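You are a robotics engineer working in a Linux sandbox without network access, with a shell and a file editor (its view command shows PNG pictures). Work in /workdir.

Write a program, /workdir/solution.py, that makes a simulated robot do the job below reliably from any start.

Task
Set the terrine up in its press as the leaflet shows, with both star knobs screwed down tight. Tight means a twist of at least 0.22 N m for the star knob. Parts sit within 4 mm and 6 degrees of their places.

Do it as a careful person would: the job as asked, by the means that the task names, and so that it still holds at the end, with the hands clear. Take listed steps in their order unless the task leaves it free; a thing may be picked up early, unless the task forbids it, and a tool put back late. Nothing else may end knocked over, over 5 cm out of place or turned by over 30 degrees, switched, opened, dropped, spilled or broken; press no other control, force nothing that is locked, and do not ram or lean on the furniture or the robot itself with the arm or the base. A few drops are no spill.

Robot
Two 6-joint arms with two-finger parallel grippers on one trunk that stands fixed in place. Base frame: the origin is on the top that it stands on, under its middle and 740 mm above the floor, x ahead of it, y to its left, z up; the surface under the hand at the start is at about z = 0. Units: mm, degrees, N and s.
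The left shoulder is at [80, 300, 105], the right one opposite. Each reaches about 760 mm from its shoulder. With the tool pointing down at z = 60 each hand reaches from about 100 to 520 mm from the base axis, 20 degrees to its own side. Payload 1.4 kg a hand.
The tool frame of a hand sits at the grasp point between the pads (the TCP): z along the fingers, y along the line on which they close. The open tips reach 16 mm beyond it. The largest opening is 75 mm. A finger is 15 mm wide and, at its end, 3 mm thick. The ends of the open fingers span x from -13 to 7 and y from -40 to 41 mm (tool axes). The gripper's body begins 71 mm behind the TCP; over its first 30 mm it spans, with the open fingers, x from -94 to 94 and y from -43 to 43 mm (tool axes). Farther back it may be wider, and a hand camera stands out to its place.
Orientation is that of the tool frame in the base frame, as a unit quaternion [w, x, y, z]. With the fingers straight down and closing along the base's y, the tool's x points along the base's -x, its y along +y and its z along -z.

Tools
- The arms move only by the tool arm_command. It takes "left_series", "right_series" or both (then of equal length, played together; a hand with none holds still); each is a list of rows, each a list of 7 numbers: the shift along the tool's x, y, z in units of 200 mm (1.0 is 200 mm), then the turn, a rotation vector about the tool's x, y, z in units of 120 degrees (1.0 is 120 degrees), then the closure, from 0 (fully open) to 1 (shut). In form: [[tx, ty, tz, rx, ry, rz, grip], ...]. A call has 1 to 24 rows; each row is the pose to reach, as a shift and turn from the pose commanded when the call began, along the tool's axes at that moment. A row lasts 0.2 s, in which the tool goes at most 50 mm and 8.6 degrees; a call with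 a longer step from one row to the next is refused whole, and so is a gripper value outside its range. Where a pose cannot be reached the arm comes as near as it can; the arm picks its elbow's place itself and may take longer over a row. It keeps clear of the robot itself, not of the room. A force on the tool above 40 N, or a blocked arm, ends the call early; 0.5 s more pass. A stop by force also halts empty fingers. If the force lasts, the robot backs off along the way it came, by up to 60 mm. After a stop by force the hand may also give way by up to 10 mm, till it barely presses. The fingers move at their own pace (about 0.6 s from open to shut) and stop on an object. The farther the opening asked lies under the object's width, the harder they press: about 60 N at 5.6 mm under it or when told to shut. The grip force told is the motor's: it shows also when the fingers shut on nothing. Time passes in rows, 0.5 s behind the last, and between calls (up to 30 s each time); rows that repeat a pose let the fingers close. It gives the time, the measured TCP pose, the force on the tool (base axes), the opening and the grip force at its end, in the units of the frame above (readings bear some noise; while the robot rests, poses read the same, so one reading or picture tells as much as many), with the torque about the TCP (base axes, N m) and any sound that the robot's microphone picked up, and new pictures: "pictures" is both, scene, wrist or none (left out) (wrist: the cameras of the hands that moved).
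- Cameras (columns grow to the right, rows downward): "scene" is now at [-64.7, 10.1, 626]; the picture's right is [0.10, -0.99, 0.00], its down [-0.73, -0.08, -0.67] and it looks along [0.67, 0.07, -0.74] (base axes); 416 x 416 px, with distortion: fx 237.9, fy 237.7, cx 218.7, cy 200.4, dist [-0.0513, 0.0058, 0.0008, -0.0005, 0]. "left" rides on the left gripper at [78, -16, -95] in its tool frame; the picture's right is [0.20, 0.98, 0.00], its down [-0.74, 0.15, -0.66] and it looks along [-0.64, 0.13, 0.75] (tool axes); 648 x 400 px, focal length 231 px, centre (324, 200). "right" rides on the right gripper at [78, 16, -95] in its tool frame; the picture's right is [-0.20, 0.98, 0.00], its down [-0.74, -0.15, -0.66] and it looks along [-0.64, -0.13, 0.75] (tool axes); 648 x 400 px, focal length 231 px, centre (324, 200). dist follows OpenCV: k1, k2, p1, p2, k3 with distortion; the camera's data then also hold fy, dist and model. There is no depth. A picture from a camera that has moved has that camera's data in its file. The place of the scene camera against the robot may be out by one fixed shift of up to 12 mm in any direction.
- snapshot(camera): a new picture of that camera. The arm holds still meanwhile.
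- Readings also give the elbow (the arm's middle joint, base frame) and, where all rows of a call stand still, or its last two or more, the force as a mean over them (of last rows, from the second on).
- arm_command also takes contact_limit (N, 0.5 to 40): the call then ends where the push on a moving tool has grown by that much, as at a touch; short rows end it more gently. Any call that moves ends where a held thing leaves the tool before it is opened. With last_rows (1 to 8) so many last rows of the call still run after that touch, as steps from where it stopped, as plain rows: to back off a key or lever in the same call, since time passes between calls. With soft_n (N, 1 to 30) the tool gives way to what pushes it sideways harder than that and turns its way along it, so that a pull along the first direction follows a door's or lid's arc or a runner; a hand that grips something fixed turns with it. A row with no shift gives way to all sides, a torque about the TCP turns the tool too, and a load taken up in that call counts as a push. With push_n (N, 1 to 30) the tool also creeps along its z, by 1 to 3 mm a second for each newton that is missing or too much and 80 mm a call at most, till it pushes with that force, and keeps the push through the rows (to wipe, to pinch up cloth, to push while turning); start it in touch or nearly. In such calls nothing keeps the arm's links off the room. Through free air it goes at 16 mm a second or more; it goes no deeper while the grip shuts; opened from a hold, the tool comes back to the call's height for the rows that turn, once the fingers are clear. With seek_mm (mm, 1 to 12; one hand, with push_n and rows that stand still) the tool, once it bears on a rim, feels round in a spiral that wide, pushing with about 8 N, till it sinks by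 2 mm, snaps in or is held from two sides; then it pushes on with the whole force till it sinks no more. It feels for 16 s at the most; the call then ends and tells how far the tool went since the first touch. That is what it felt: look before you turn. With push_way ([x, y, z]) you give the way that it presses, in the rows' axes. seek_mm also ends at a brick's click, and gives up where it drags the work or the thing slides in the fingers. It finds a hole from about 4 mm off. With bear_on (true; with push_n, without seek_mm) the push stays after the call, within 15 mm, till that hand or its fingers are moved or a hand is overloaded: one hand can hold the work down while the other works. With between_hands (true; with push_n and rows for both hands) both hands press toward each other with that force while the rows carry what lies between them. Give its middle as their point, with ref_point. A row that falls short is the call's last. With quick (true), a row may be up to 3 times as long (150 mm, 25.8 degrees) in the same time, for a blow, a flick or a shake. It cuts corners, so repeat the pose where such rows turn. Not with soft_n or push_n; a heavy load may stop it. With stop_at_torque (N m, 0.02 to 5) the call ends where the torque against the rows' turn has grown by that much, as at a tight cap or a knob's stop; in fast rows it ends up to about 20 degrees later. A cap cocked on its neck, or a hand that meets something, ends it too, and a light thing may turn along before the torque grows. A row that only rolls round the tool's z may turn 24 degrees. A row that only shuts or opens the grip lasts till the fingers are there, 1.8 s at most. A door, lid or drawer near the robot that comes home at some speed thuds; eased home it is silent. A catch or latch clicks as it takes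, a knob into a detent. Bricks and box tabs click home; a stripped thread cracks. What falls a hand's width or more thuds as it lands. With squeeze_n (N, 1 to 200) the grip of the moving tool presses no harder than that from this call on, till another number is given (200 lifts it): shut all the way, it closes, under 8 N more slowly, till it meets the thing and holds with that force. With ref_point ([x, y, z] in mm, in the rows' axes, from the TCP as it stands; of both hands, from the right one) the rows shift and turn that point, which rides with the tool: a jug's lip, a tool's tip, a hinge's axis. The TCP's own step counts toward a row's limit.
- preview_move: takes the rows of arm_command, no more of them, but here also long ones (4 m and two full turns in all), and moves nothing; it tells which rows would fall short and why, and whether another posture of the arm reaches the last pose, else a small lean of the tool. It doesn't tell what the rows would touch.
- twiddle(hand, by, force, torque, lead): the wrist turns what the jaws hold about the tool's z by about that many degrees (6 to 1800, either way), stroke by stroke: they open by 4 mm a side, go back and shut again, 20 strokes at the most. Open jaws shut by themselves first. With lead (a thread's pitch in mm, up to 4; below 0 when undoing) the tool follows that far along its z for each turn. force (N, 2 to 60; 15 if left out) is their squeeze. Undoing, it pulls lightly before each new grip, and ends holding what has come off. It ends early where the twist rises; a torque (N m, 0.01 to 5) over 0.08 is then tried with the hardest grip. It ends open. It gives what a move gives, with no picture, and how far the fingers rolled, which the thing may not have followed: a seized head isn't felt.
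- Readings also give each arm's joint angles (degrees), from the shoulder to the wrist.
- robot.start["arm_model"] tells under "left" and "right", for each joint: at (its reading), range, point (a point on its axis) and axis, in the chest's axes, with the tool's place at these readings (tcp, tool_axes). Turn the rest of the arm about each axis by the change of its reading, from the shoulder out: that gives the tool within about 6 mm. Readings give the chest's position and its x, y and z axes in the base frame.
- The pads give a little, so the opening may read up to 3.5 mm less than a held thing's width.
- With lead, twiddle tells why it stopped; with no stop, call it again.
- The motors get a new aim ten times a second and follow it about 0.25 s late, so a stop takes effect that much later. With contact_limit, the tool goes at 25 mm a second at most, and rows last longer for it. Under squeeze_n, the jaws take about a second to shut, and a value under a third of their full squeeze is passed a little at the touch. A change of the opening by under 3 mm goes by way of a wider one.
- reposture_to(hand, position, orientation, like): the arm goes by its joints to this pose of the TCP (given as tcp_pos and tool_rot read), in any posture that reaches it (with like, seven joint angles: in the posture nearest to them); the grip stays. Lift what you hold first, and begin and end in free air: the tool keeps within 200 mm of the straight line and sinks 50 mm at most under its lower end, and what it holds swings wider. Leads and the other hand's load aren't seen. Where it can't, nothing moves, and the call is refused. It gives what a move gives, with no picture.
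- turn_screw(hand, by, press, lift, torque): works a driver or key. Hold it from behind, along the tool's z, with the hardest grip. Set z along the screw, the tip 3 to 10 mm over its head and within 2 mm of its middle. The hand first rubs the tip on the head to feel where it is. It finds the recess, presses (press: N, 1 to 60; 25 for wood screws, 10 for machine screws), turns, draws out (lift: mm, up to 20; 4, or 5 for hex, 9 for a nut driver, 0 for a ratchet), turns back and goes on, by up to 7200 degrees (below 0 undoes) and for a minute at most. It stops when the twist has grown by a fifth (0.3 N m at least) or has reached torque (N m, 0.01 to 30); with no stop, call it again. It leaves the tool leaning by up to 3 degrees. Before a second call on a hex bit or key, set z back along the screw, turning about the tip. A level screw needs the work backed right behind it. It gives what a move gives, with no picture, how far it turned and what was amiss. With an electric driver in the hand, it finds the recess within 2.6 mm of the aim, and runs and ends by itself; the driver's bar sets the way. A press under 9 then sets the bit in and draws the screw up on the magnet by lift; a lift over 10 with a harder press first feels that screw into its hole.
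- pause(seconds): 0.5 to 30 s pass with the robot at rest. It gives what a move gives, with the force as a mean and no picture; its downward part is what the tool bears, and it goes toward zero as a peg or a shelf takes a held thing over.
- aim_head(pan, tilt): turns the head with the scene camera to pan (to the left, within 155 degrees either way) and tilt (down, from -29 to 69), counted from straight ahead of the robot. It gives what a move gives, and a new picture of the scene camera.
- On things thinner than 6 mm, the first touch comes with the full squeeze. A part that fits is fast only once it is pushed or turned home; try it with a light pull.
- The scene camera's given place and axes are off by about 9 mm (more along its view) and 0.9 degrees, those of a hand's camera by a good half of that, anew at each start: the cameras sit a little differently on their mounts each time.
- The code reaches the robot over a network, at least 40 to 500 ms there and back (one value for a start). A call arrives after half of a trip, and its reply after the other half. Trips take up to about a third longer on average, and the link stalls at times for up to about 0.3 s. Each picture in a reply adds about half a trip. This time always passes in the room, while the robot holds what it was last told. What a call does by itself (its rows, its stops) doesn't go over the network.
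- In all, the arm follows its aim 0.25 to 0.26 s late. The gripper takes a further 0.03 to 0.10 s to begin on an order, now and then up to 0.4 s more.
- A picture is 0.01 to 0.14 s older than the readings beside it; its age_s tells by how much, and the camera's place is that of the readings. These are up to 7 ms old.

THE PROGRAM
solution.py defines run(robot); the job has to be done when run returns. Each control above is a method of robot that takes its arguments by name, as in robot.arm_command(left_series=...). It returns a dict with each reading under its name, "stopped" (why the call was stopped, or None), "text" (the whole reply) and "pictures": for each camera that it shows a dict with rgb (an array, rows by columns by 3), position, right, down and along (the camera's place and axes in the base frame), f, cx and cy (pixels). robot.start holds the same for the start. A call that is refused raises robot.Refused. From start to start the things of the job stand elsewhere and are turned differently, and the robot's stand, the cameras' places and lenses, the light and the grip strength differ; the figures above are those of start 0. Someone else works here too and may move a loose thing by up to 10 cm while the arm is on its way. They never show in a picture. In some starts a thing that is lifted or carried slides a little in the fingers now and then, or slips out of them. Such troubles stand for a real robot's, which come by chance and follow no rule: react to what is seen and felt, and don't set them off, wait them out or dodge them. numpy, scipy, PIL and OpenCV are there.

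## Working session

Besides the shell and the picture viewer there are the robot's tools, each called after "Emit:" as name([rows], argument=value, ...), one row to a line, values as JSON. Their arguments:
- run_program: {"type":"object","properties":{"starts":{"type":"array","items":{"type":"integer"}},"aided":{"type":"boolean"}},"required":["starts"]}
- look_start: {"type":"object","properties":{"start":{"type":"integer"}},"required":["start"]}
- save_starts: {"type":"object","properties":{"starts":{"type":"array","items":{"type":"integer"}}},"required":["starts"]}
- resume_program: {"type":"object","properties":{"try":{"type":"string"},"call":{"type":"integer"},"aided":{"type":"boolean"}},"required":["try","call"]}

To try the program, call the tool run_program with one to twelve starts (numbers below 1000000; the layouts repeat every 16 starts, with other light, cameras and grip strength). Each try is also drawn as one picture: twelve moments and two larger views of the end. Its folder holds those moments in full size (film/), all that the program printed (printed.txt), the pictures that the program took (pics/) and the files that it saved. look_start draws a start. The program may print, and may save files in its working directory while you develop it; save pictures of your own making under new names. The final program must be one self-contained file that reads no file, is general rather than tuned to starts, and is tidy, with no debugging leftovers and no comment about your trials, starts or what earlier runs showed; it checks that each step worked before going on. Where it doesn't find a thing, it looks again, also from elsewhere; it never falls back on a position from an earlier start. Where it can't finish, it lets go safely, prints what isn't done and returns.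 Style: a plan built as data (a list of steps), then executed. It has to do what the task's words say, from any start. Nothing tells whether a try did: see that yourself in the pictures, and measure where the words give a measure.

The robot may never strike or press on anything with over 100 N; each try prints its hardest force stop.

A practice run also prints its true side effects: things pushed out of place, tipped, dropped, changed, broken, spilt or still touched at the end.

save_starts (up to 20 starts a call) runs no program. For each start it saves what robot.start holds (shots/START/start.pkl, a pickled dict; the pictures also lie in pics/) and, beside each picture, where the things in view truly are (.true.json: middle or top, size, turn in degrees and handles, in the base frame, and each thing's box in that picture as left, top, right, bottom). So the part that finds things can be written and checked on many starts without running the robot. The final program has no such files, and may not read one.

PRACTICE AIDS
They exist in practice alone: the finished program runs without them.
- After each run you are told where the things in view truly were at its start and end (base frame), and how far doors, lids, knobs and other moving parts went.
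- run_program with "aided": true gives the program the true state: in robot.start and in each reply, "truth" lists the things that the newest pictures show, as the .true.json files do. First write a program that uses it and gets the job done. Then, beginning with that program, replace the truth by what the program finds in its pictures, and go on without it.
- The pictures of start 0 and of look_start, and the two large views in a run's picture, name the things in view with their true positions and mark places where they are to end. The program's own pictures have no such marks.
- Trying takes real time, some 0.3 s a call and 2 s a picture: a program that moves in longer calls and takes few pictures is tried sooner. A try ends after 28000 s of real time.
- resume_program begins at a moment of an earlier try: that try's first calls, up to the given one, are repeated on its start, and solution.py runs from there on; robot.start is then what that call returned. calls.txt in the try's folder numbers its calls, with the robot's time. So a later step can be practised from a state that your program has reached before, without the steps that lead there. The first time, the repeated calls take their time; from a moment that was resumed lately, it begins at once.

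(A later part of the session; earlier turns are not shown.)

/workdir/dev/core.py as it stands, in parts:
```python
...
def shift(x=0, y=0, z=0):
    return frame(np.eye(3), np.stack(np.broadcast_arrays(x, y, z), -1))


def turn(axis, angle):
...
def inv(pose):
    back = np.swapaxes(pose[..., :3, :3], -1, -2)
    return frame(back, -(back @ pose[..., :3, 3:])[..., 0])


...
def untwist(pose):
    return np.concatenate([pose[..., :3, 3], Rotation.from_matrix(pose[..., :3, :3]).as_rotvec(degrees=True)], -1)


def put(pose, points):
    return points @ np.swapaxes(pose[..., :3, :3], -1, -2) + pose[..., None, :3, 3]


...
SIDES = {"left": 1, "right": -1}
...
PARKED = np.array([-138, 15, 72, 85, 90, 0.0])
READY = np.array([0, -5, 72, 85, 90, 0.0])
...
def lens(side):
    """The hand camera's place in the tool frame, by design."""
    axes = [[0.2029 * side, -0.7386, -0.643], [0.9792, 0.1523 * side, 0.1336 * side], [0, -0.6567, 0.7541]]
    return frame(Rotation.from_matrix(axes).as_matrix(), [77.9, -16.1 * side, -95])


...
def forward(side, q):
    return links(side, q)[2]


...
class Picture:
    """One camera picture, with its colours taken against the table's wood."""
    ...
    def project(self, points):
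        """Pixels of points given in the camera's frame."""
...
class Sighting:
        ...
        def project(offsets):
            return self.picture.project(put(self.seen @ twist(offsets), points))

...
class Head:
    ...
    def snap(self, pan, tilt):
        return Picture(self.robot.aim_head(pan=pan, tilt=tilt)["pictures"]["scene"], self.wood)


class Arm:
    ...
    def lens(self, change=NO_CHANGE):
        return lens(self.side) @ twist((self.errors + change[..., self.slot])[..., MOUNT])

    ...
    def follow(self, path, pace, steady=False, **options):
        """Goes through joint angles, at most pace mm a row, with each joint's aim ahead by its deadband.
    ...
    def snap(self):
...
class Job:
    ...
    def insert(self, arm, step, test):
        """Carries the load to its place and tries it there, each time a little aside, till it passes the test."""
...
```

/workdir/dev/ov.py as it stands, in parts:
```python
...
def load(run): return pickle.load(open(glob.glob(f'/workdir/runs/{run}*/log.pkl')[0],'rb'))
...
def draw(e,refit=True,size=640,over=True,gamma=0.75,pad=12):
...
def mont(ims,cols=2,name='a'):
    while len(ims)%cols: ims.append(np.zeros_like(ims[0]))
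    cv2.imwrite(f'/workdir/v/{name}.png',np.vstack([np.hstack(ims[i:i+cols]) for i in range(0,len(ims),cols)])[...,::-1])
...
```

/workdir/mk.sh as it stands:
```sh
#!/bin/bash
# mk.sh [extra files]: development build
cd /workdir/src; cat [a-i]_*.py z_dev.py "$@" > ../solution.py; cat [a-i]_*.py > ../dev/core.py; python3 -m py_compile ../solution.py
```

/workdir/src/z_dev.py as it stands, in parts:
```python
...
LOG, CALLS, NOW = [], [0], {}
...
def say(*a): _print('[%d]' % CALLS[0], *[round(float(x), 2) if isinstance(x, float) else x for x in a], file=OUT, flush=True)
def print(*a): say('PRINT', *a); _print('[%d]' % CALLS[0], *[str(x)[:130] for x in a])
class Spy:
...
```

View /workdir/runs/015_start22/film.png

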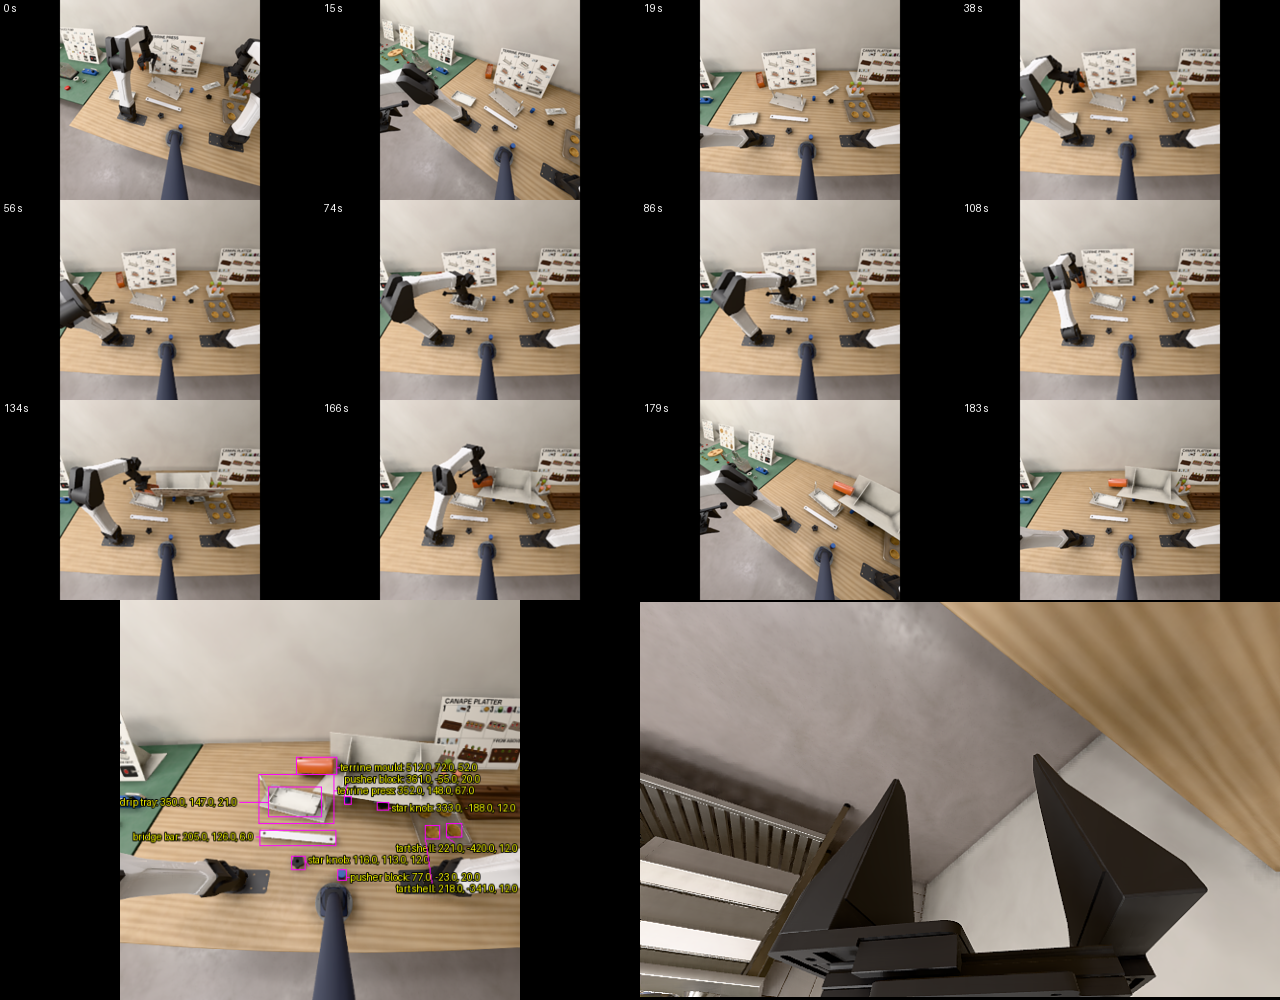

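```bash
cd /workdir/dev; cat > sc.py <<'E'
from ov import *
import re
def scenes():
    out={}
    for f in sorted(glob.glob('/workdir/runs/01[3-9]*/log.pkl')):
        run=f.split('/')[-2]
        E=[e for e in pickle.load(open(f,'rb')) if e['kind']=='scene']
        if len(E)>=3: out[run]=E
    return out
if __name__=='__main__':
    S=scenes(); pickle.dump(S,open('/workdir/dev/scenes.pkl','wb'))
    for r,E in S.items(): print(r,int(r.split('start')[1])%16,len(E),[e.get('aim') for e in E[:3]],E[0]['wood'])
E
python3 sc.py; python3 - <<'E'
import sys; sys.path.insert(0,'/workdir/dev')
from ov import *
S=pickle.load(open('/workdir/dev/scenes.pkl','rb'))
ims=[e['data']['rgb'] for r in ('015_start22','015_start17','015_start26') for e in (S[r][0],S[r][2],S[r][1])]
mont(ims,3)
E
```

```text
013_start0 0 7 [None, None, None] [155.22 120.04  78.68]
014_start0 0 4 [None, None, None] [155.22 120.04  78.68]
014_start14 14 4 [None, None, None] [136.23 108.55  72.4 ]
014_start2 2 4 [None, None, None] [167.41 140.86 102.  ]
014_start9 9 6 [None, None, None] [192.7  168.37 130.05]
015_start16 0 9 [(32, 52), (-32, 52), (0, 52)] [179.63 150.02 113.1 ]
015_start17 1 3 [(32, 52), (-32, 52), (0, 52)] [165.93 134.79  94.45]
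015_start19 3 3 [(32, 52), (-32, 52), (0, 52)] [174.78 145.38 101.37]
015_start20 4 6 [(32, 52), (-32, 52), (0, 52)] [193.14 162.72 124.63]
015_start21 5 3 [(32, 52), (-32, 52), (0, 52)] [146.16 122.8   91.08]
015_start22 6 6 [(32, 52), (-32, 52), (0, 52)] [178.98 153.14 115.8 ]
015_start23 7 3 [(32, 52), (-32, 52), (0, 52)] [206.58 168.24 124.23]
015_start24 8 3 [(32, 52), (-32, 52), (0, 52)] [183.7  157.74 116.69]
015_start26 10 3 [(32, 52), (-32, 52), (0, 52)] [152.34 123.15  88.09]
015_start27 11 3 [(32, 52), (-32, 52), (0, 52)] [138.56 117.66  86.16]
015_start29 13 6 [(32, 52), (-32, 52), (0, 52)] [150.63 123.61  87.09]
015_start31 15 3 [(32, 52), (-32, 52), (0, 52)] [152.46 126.13  91.86]
```

View /workdir/v/a.png

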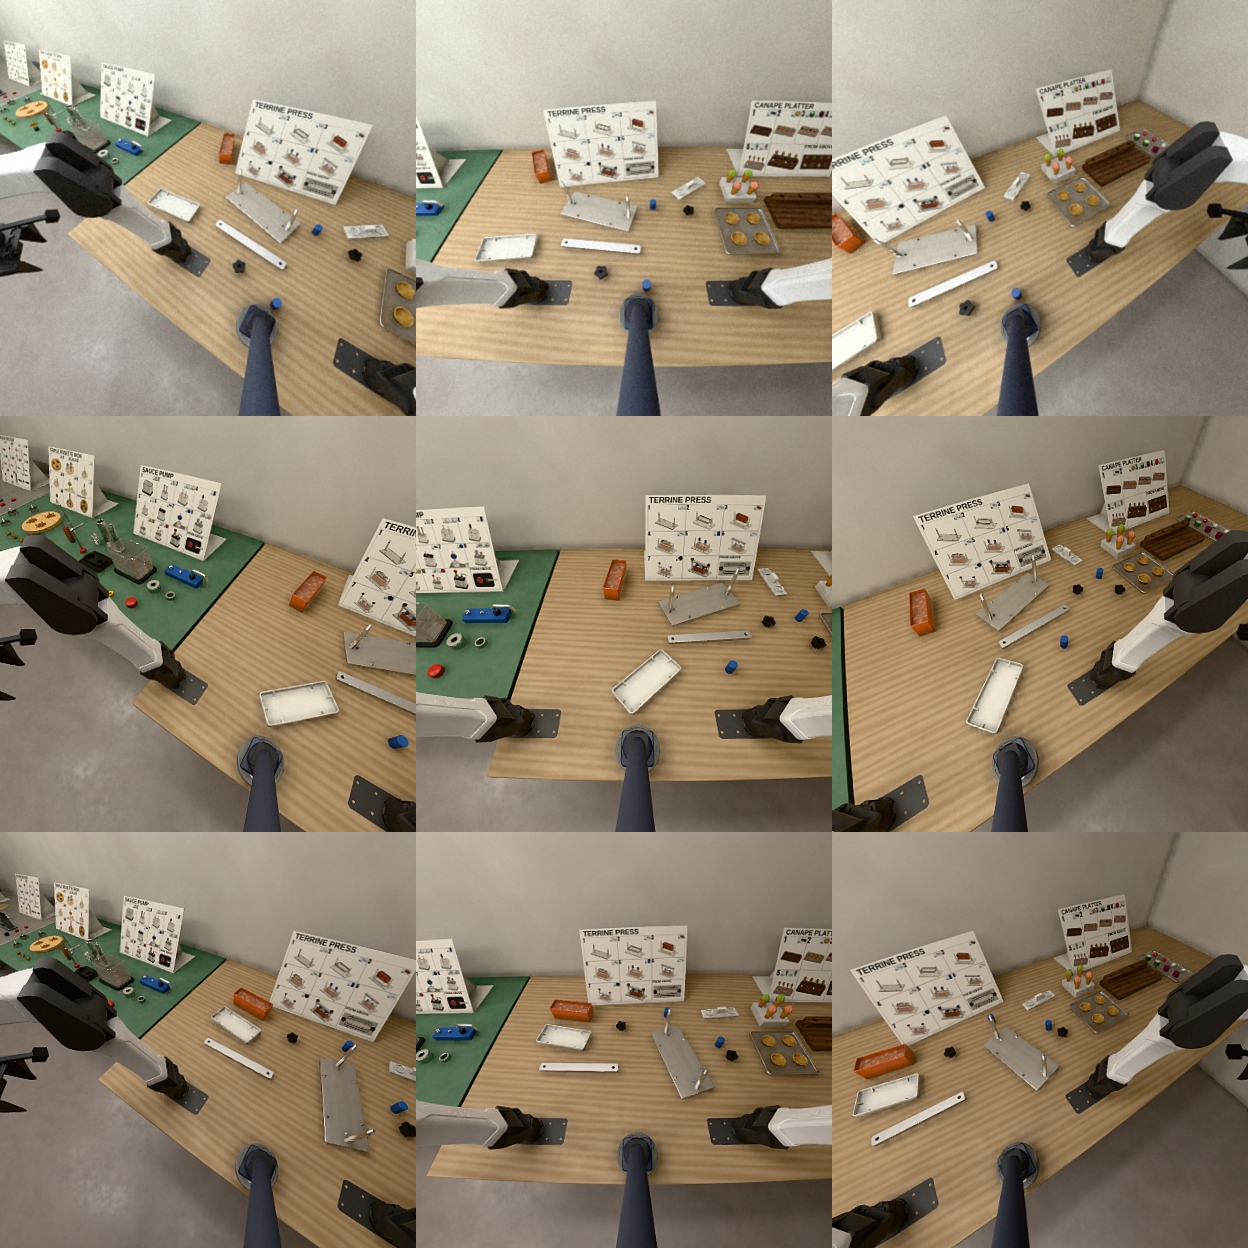

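```bash
cd /workdir/dev; python3 - <<'E'
from ov import *
S=pickle.load(open('/workdir/dev/scenes.pkl','rb'))
seen={}
for r,E in S.items():
    for e in E[:3]:
        for t in e['truth']: seen.setdefault(t['name'],{})[r]=t
for n,d in seen.items():
    t=list(d.values())[0]; print(n,len(d),t['size'],t['centre'],t['yaw'],t['tilt'])
e=S['015_start22'][2];print({k:v for k,v in e['data'].items() if k!='rgb'})
ims=[]
for r in ('015_start22','015_start17','015_start26','015_start23'):
    e=S[r][2];im=e['data']['rgb'][60:230,100:416];ims.append(cv2.resize(im,None,fx=2,fy=2,interpolation=cv2.INTER_CUBIC))
mont(ims,2)
E
```

```text
terrine press 17 [270.0, 116.0, 134.0] [380.0, 17.0, 67.0] -2.0 0
drip tray 17 [190.0, 85.0, 20.0] [287.0, 258.0, 10.0] 164.0 0
terrine mould 17 [160.0, 56.0, 60.0] [557.0, 241.0, 30.0] -169.0 0
pressing plate 17 [151.0, 47.0, 36.0] [565.0, -399.0, 18.0] 59.0 0
bridge bar 17 [266.0, 28.0, 12.0] [553.0, -83.0, 6.0] -92.0 0
pusher block 17 [25.0, 25.0, 40.0] [399.0, -230.0, 20.0] 143.0 0
star knob 17 [42.0, 40.0, 24.0] [290.0, -199.0, 12.0] -136.0 0
tart shell 4 [50.0, 50.0, 16.0] [227.0, -437.0, 12.0] 90.0 0
{'position': array([-69.5,   0.1, 619. ]), 'right': array([ 0., -1.,  0.]), 'down': array([-0.79, -0.  , -0.62]), 'along': array([ 0.62,  0.  , -0.79]), 'f': 196.1, 'cx': 218.7, 'cy': 200.4, 'fy': 195.9, 'dist': array([-0.05,  0.01,  0.  , -0.  ,  0.  ]), 'model': 'radial', 'age_s': 0.032}
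```

View /workdir/v/a.png

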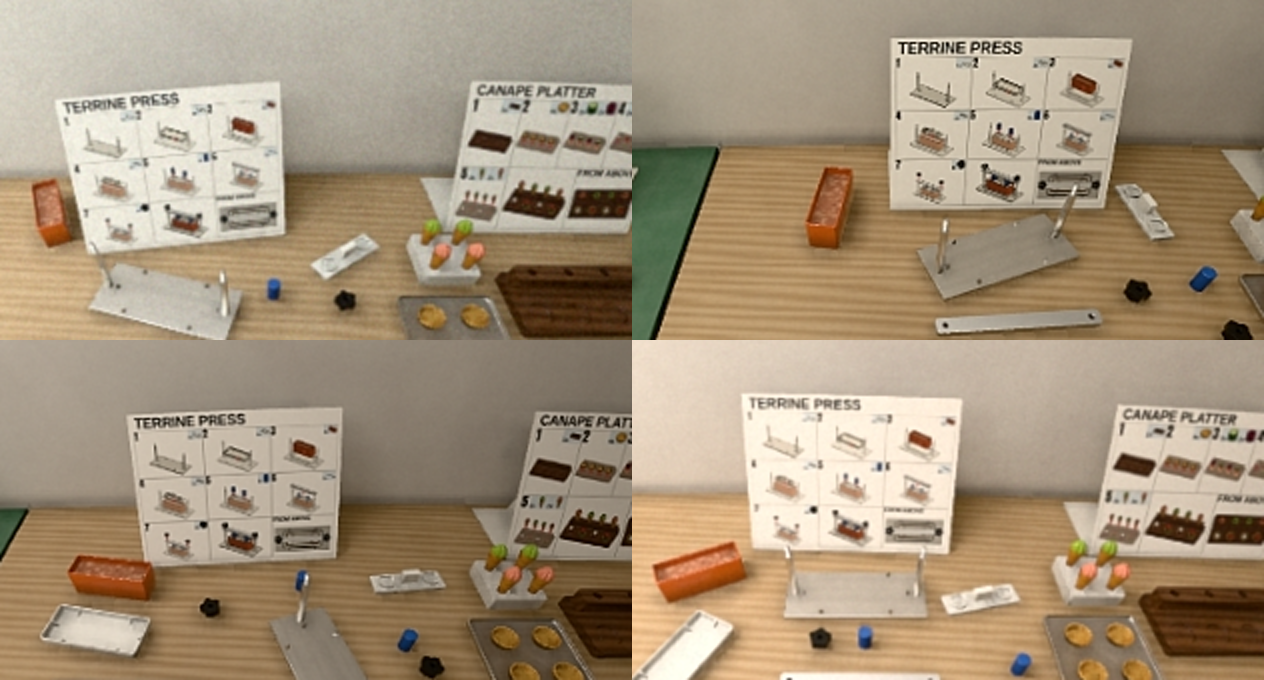

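```bash
cd /workdir/dev; python3 - <<'E'
from ov import *
from scipy.optimize import least_squares
S=pickle.load(open('/workdir/dev/scenes.pkl','rb'))
C={'015_start22':[(56,99),(280,82),(285,234),(88,253)],'015_start17':[(891-632,38),(1131-632,39),(1105-632,208),(890-632,208)],'015_start26':[(127,413-340),(342,408-340),(338,558-340),(145,565-340)],'015_start23':[(741-632,393-340),(962-632,399-340),(950-632,553-340),(752-632,548-340)]}
for r,c in C.items():
    e=S[r][2];p=Picture(e['data'],e['wood']);px=np.array(c)/2+(100,60)-0.25
    def f(v):
        x,y,yaw,w,h,back=v
        P=np.array([(back,w/2,h),(back,-w/2,h),(0,-w/2,0),(0,w/2,0)])
        return (p.project(put(inv(p.pose)@shift(x,y)@turn(Z,yaw),P))-px).ravel()
    s=least_squares(f,[560,0,0,400,260,70]);print(r,s.x,abs(s.fun).max(),np.hypot(*s.x[4:]),np.degrees(np.arctan2(s.x[5],s.x[4])),[ (t['centre'],t['yaw']) for t in e['truth'] if 'terrine press' in t['name']])
E
```

```text
015_start22 [517.34 106.29   7.88 428.13 262.62 156.84] 0.21047781719073555 305.8832408093105 30.84581119547956 [([352.0, 148.0, 67.0], -106.0)]
015_start17 [ 598.41 -262.71    0.95  441.39  264.8   164.19] 0.43312944606175563 311.5748522585133 31.801446050654288 [([459.0, -220.0, 67.0], -70.0)]
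015_start26 [586.81 -11.62   3.62 445.15 263.59 174.72] 0.5546959652598673 316.2391094735828 33.53807068566955 [([295.0, -148.0, 67.0], -162.0)]
015_start23 [607.16  41.85  -2.44 433.39 261.33 159.09] 0.5751036321643141 305.9507058532827 31.33172723975459 [([458.0, 21.0, 67.0], 90.0)]
```

```bash
cd /workdir; grep -v "   mv" runs/015_start29/say.txt | tail -14 | sed -E 's/ +/ /g' | cut -c1-260; echo; awk -F'[][]' '$2>=160 && $2<=200' runs/015_start16/say.txt | sed -E 's/ +/ /g' | cut -c1-230; cd dev; python3 - <<'E'
from ov import *
L=load('015_start29')
for e in [e for e in L if e['kind']=='move' and e['load'] and e['load'][0]=='bar']:
    s=SIDES[e['h']];print(e['n'],e['who'],len(e['aims']),forward(s,e['q0'])[:3,3],forward(s,e['q'])[:3,3],e['w'], 'max z',forward(s,e['aims'])[:,2,3].max())
E
grep -n "" /workdir/runs/015_start29/calls.txt | tail -16 | cut -c1-150
```

```text
[165] obs right block* OK s0.79 l90 [-0.1 -0.1 0.2 0.1 -0. 0. ] wide s0.79 at [ 373.6 -231.6 102.7] err [ 0.6 -0.6 -0.3] yaw -0.6 tilt 0
[176] obs right press OK s0.74 l1033 [-0.3 0.1 0.7 0.1 0. 0. ] wide s0.74 at [ 381.8 -185.6 66.8] err [-1.2 -0.6 -0.2] yaw 0.2 tilt 0
[176] obs right plate OK s0.78 l481 [-0.1 0. -0.3 -0. 0.1 -0. ] wide s0.78 at [ 381.4 -183.6 77.4] err [-0.6 0.4 -0.6] yaw 0.3 tilt 0
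[176] obs right block OK s0.81 l105 [-0.9 0.5 -0.4 -0.1 -0.4 0.1] wide s0.79 at [ 374.2 -231.1 88.8] err [ 0.2 -0.1 -1.2] yaw -0.8 tilt 0
[176] SEAT block [ 1.9 -1.2 0.4] [46.1 -0.5 68.8]
[176] CHOOSE bar 17.47 ('right', (0, 0, 1, 0), array([ -18.8, -0. , -179. ])) 0.0s
[178] obs right bar OK s0.98 l476 [-0.5 -2. -0.2 -0.1 0. -0.2] at [ 252.5 -148.7 6. ] err [-1.5 0.3 -0. ] yaw -0.2 tilt 0
[180] obs right bar OK s0.98 l542 [ 0.7 -0.4 -0.4 -0.1 -0.1 -0.1] at [ 252.5 -148.9 6. ] err [-1.5 0.1 -0. ] yaw -0.2 tilt 0
[185] obs right bar* OK s0.96 l437 [-0.1 -0.1 0.3 -0.1 -0.1 0.3] at [ 252. -148.3 29.9] err [-1. -0.3 -0.1] yaw -0.2 tilt 0
[186] REPLY: stopped in row 10 (right hand): the held thing left the tool; the commanded pose is now the measured one ['heard: thud', 'stopped in row 10 (right hand): the held thing left the tool; the commanded pose is now the measured one']
[186] PRINT place bar: the right arm stopped: stopped in row 10 (right hand): the held thing left the tool; the commanded pose is now the measured one
[193] FOUND {'name': 'bridge bar', 'centre': [253.0, -169.0, 6.0], 'size': [266.0, 28.0, 12.0], 'yaw': -88.0, 'tilt': 180, 'foot_top_z': [0.0, 12.0]}
[193] PRINT lying {'name': 'bridge bar', 'centre': [253.0, -169.0, 6.0], 'size': [266.0, 28.0, 12.0], 'yaw': -88.0, 'tilt': 180, 'foot_top_z': [0.0, 12.0]}
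[193] PRINT real 507 cpu 15

[162] obs right press OK s0.81 l143 [-0.8 0.9 -0.2 0. 0.1 0.1] wide s0.81 at [380.5 17.6 66.8] err [ 0.5 0.6 -0.2] yaw -0.1 tilt 0
[162] obs right bar* OK s0.55 l407 [-0.5 -0.1 -1. -0.1 0.7 0. ] wide s0.69 [ 0.1 -0.8 -1.1 -0.5 -1.7 -0.9] at [381.7 17. 152.1] err [-0.3 1. 1.1] yaw -0.3 tilt 1
[163] mv insert.settle.glide [ 0.8 0.1 27.2 -0.3 0.5 -0.1] F [3.4, 3.0, -1.1] w 27.3
[164] mv insert.settle.glide [-0.4 1.6 29.7 -0. 0.1 0.2] F [3.3, 3.3, -0.6] w 27.3
[165] obs right press OK s0.79 l145 [ 0.3 -0.2 0.3 0. -0.1 0. ] wide s0.79 at [380.5 17.6 66.8] err [ 0.5 0.6 -0.2] yaw -0.1 tilt 0
[165] obs right bar* OK s0.67 l413 [ 0.7 -0.1 0.5 -0.1 0.3 0. ] wide s0.67 at [379.5 19.5 145.8] err [-0.5 1.5 1.8] yaw 0.1 tilt 1
[166] mv insert.settle.glide [ 0.4 -0.3 28.9 0.1 -0.1 -0.1] F [-4.8, -6.0, -6.6] w 27.3
[167] mv insert.sinks.glide [-1.2 1.5 21.7 0.2 -0.4 0.3] F [5.0, 6.1, 4.2] w 27.3
[169] mv insert.sinks.wiggle [-0.7 0.2 17.1 -0.2 0.1 0.1] F [-1.0, -0.7, -2.0] w 27.3
[170] mv insert.sinks.glide [-0.2 -0. 3.7 -0.1 0.2 -0. ] F [3.6, 5.1, 1.3] w 27.3
[171] mv insert.sinks.glide [-0.9 -0.5 1.3 0.3 0.3 -0. ] F [3.0, 2.9, 4.3] w 27.3
[172] mv place.release.relax [-1. -0.3 1.4 0.4 0.3 0. ] F [1.0, 3.2, 3.1] w 27.3
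[175] obs right press OK s0.83 l317 [-1. 0.1 -0.5 -0. 0.2 0.1] wide s0.83 at [380.5 17.6 66.8] err [ 0.5 0.6 -0.2] yaw -0.1 tilt 0
[175] obs right bar OK s0.55 l448 [ 1.4 0.2 4.3 0.4 -0.9 0.2] wide s0.55 at [378.7 17.2 121.6] err [-1.3 0.2 5.6] yaw 0.0 tilt 0
[175] SEAT bar [2. 5.6 1.1] [ -1.9 -0.5 115.6]
[175] PRINT place bar: the bar does not sit well
[177] CHOOSE bar 18.85 ('left', (0, 0, 1, 0), array([ -37.4, -0. , -176.1])) 0.0s
[183] obs left bar OK s0.79 l417 [ 0. 0.8 -3.2 1.1 0.4 -0.1] wide s0.79 at [378.9 16.9 119.7] err [-1.1 -0.1 3.7] yaw 0.1 tilt 0
[185] obs left bar OK s0.80 l477 [-0.5 -1.7 -1.8 0.5 0.6 0.2] wide s0.80 at [378.5 16.9 118.5] err [-1.5 -0.1 2.5] yaw 0.1 tilt 0
[191] REPLY: stopped in row 8 (left hand): the held thing left the tool; the commanded pose is now the measured one ['stopped in row 8 (left hand): the held thing left the tool; the commanded pose is now the measured one']
[191] PRINT place bar: the left arm stopped: stopped in row 8 (left hand): the held thing left the tool; the commanded pose is now the measured one
[199] FOUND {'name': 'bridge bar', 'centre': [380.0, 18.0, 116.0], 'size': [266.0, 28.0, 12.0], 'yaw': 178.0, 'tilt': 0, 'foot_top_z': [110.0, 122.0]}
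[199] CHOOSE bar 21.59 ('left', (0, 0, 1, 0), array([ -28.2, -0. , -177.8])) 0.0s
184 ['fetch', 'take', 'glide'] 9 [ 249.5 -144.9   19.3] [ 249.9 -144.4   43.4] 27.5 max z 52.30958017613909
178:178 346.6 s snapshot
179:179 348.9 s arm_command
180:180 349.1 s snapshot
181:181 351.2 s arm_command
182:182 352.7 s arm_command
183:183 354.2 s arm_command
184:184 356.7 s arm_command
185:185 356.9 s snapshot
186:186 359.9 s arm_command
187:187 361.4 s arm_command
188:188 363.8 s arm_command
189:189 367.1 s arm_command
190:190 372.6 s arm_command
191:191 374.2 s aim_head
192:192 376.2 s aim_head
193:193 377.9 s aim_head
```

```bash
cd /workdir/dev; python3 - <<'E'
from ov import *
ims=[]
for r,k,n in (('015_start16','bar',175),('015_start16','bar',165),('015_start23','press',169),('015_start23','plate',96)):
    e=[e for e in load(r) if e['kind']=='obs' and e['thing']==k and e['n']==n][0]
    ims.append(draw(e,refit=False,pad=30))
mont(ims,2)
E
```

```text
(no output)
```

View /workdir/v/a.png

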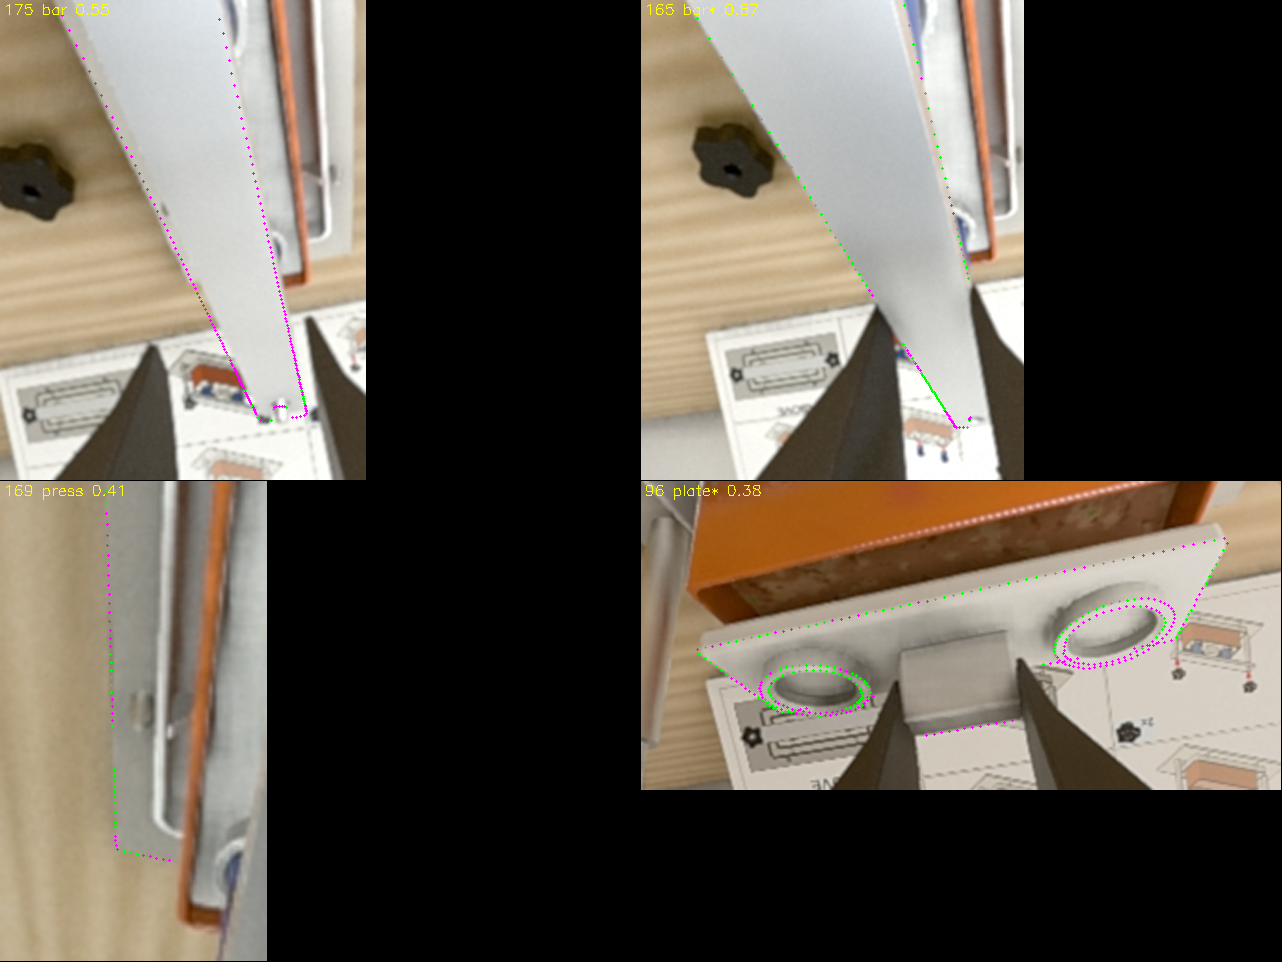

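```bash
cd /workdir; cat > /tmp/collect.py <<'E'


def run(robot):
    NOW['job'] = job = Job(Spy(robot)); spy = job.head.robot
    for arm in job.arms:
        st = robot.start; p = Picture(st['pictures'][arm.name], arm.wood)
        say('MOUNT', arm.name, untwist(inv(lens(arm.side)) @ inv(forward(arm.side, arm.q)) @ p.pose))
        arm.follow([np.r_[arm.q[0], READY[1:]], PARKED], 44)
    for a in ((32, 52), (-32, 52), (0, 52), (-60, 55), (0, 69)):
        job.head.snap(*a)
    for arm in job.arms:
        for q0 in (-25, 20):
            arm.follow([np.r_[q0, READY[1:]]], 44)
            r = spy.snapshot(camera=arm.name)
            if q0 < 0: say('KEYS', list(r)[:30])
            p = Picture(r['pictures'][arm.name], arm.wood)
            LOG.append(dict(kind='wrist', h=arm.name, data=p.data, wood=arm.wood, truth=spy.truth, q=arm.q, w=arm.width, reply={k: v for k, v in r.items() if k not in ('pictures', 'truth')}))
        job.head.snap(0, 52)
        arm.follow([PARKED], 44)
    pickle.dump(LOG, open('log.pkl', 'wb'))
E
./mk.sh /tmp/collect.py
```

```text
(no output)
```

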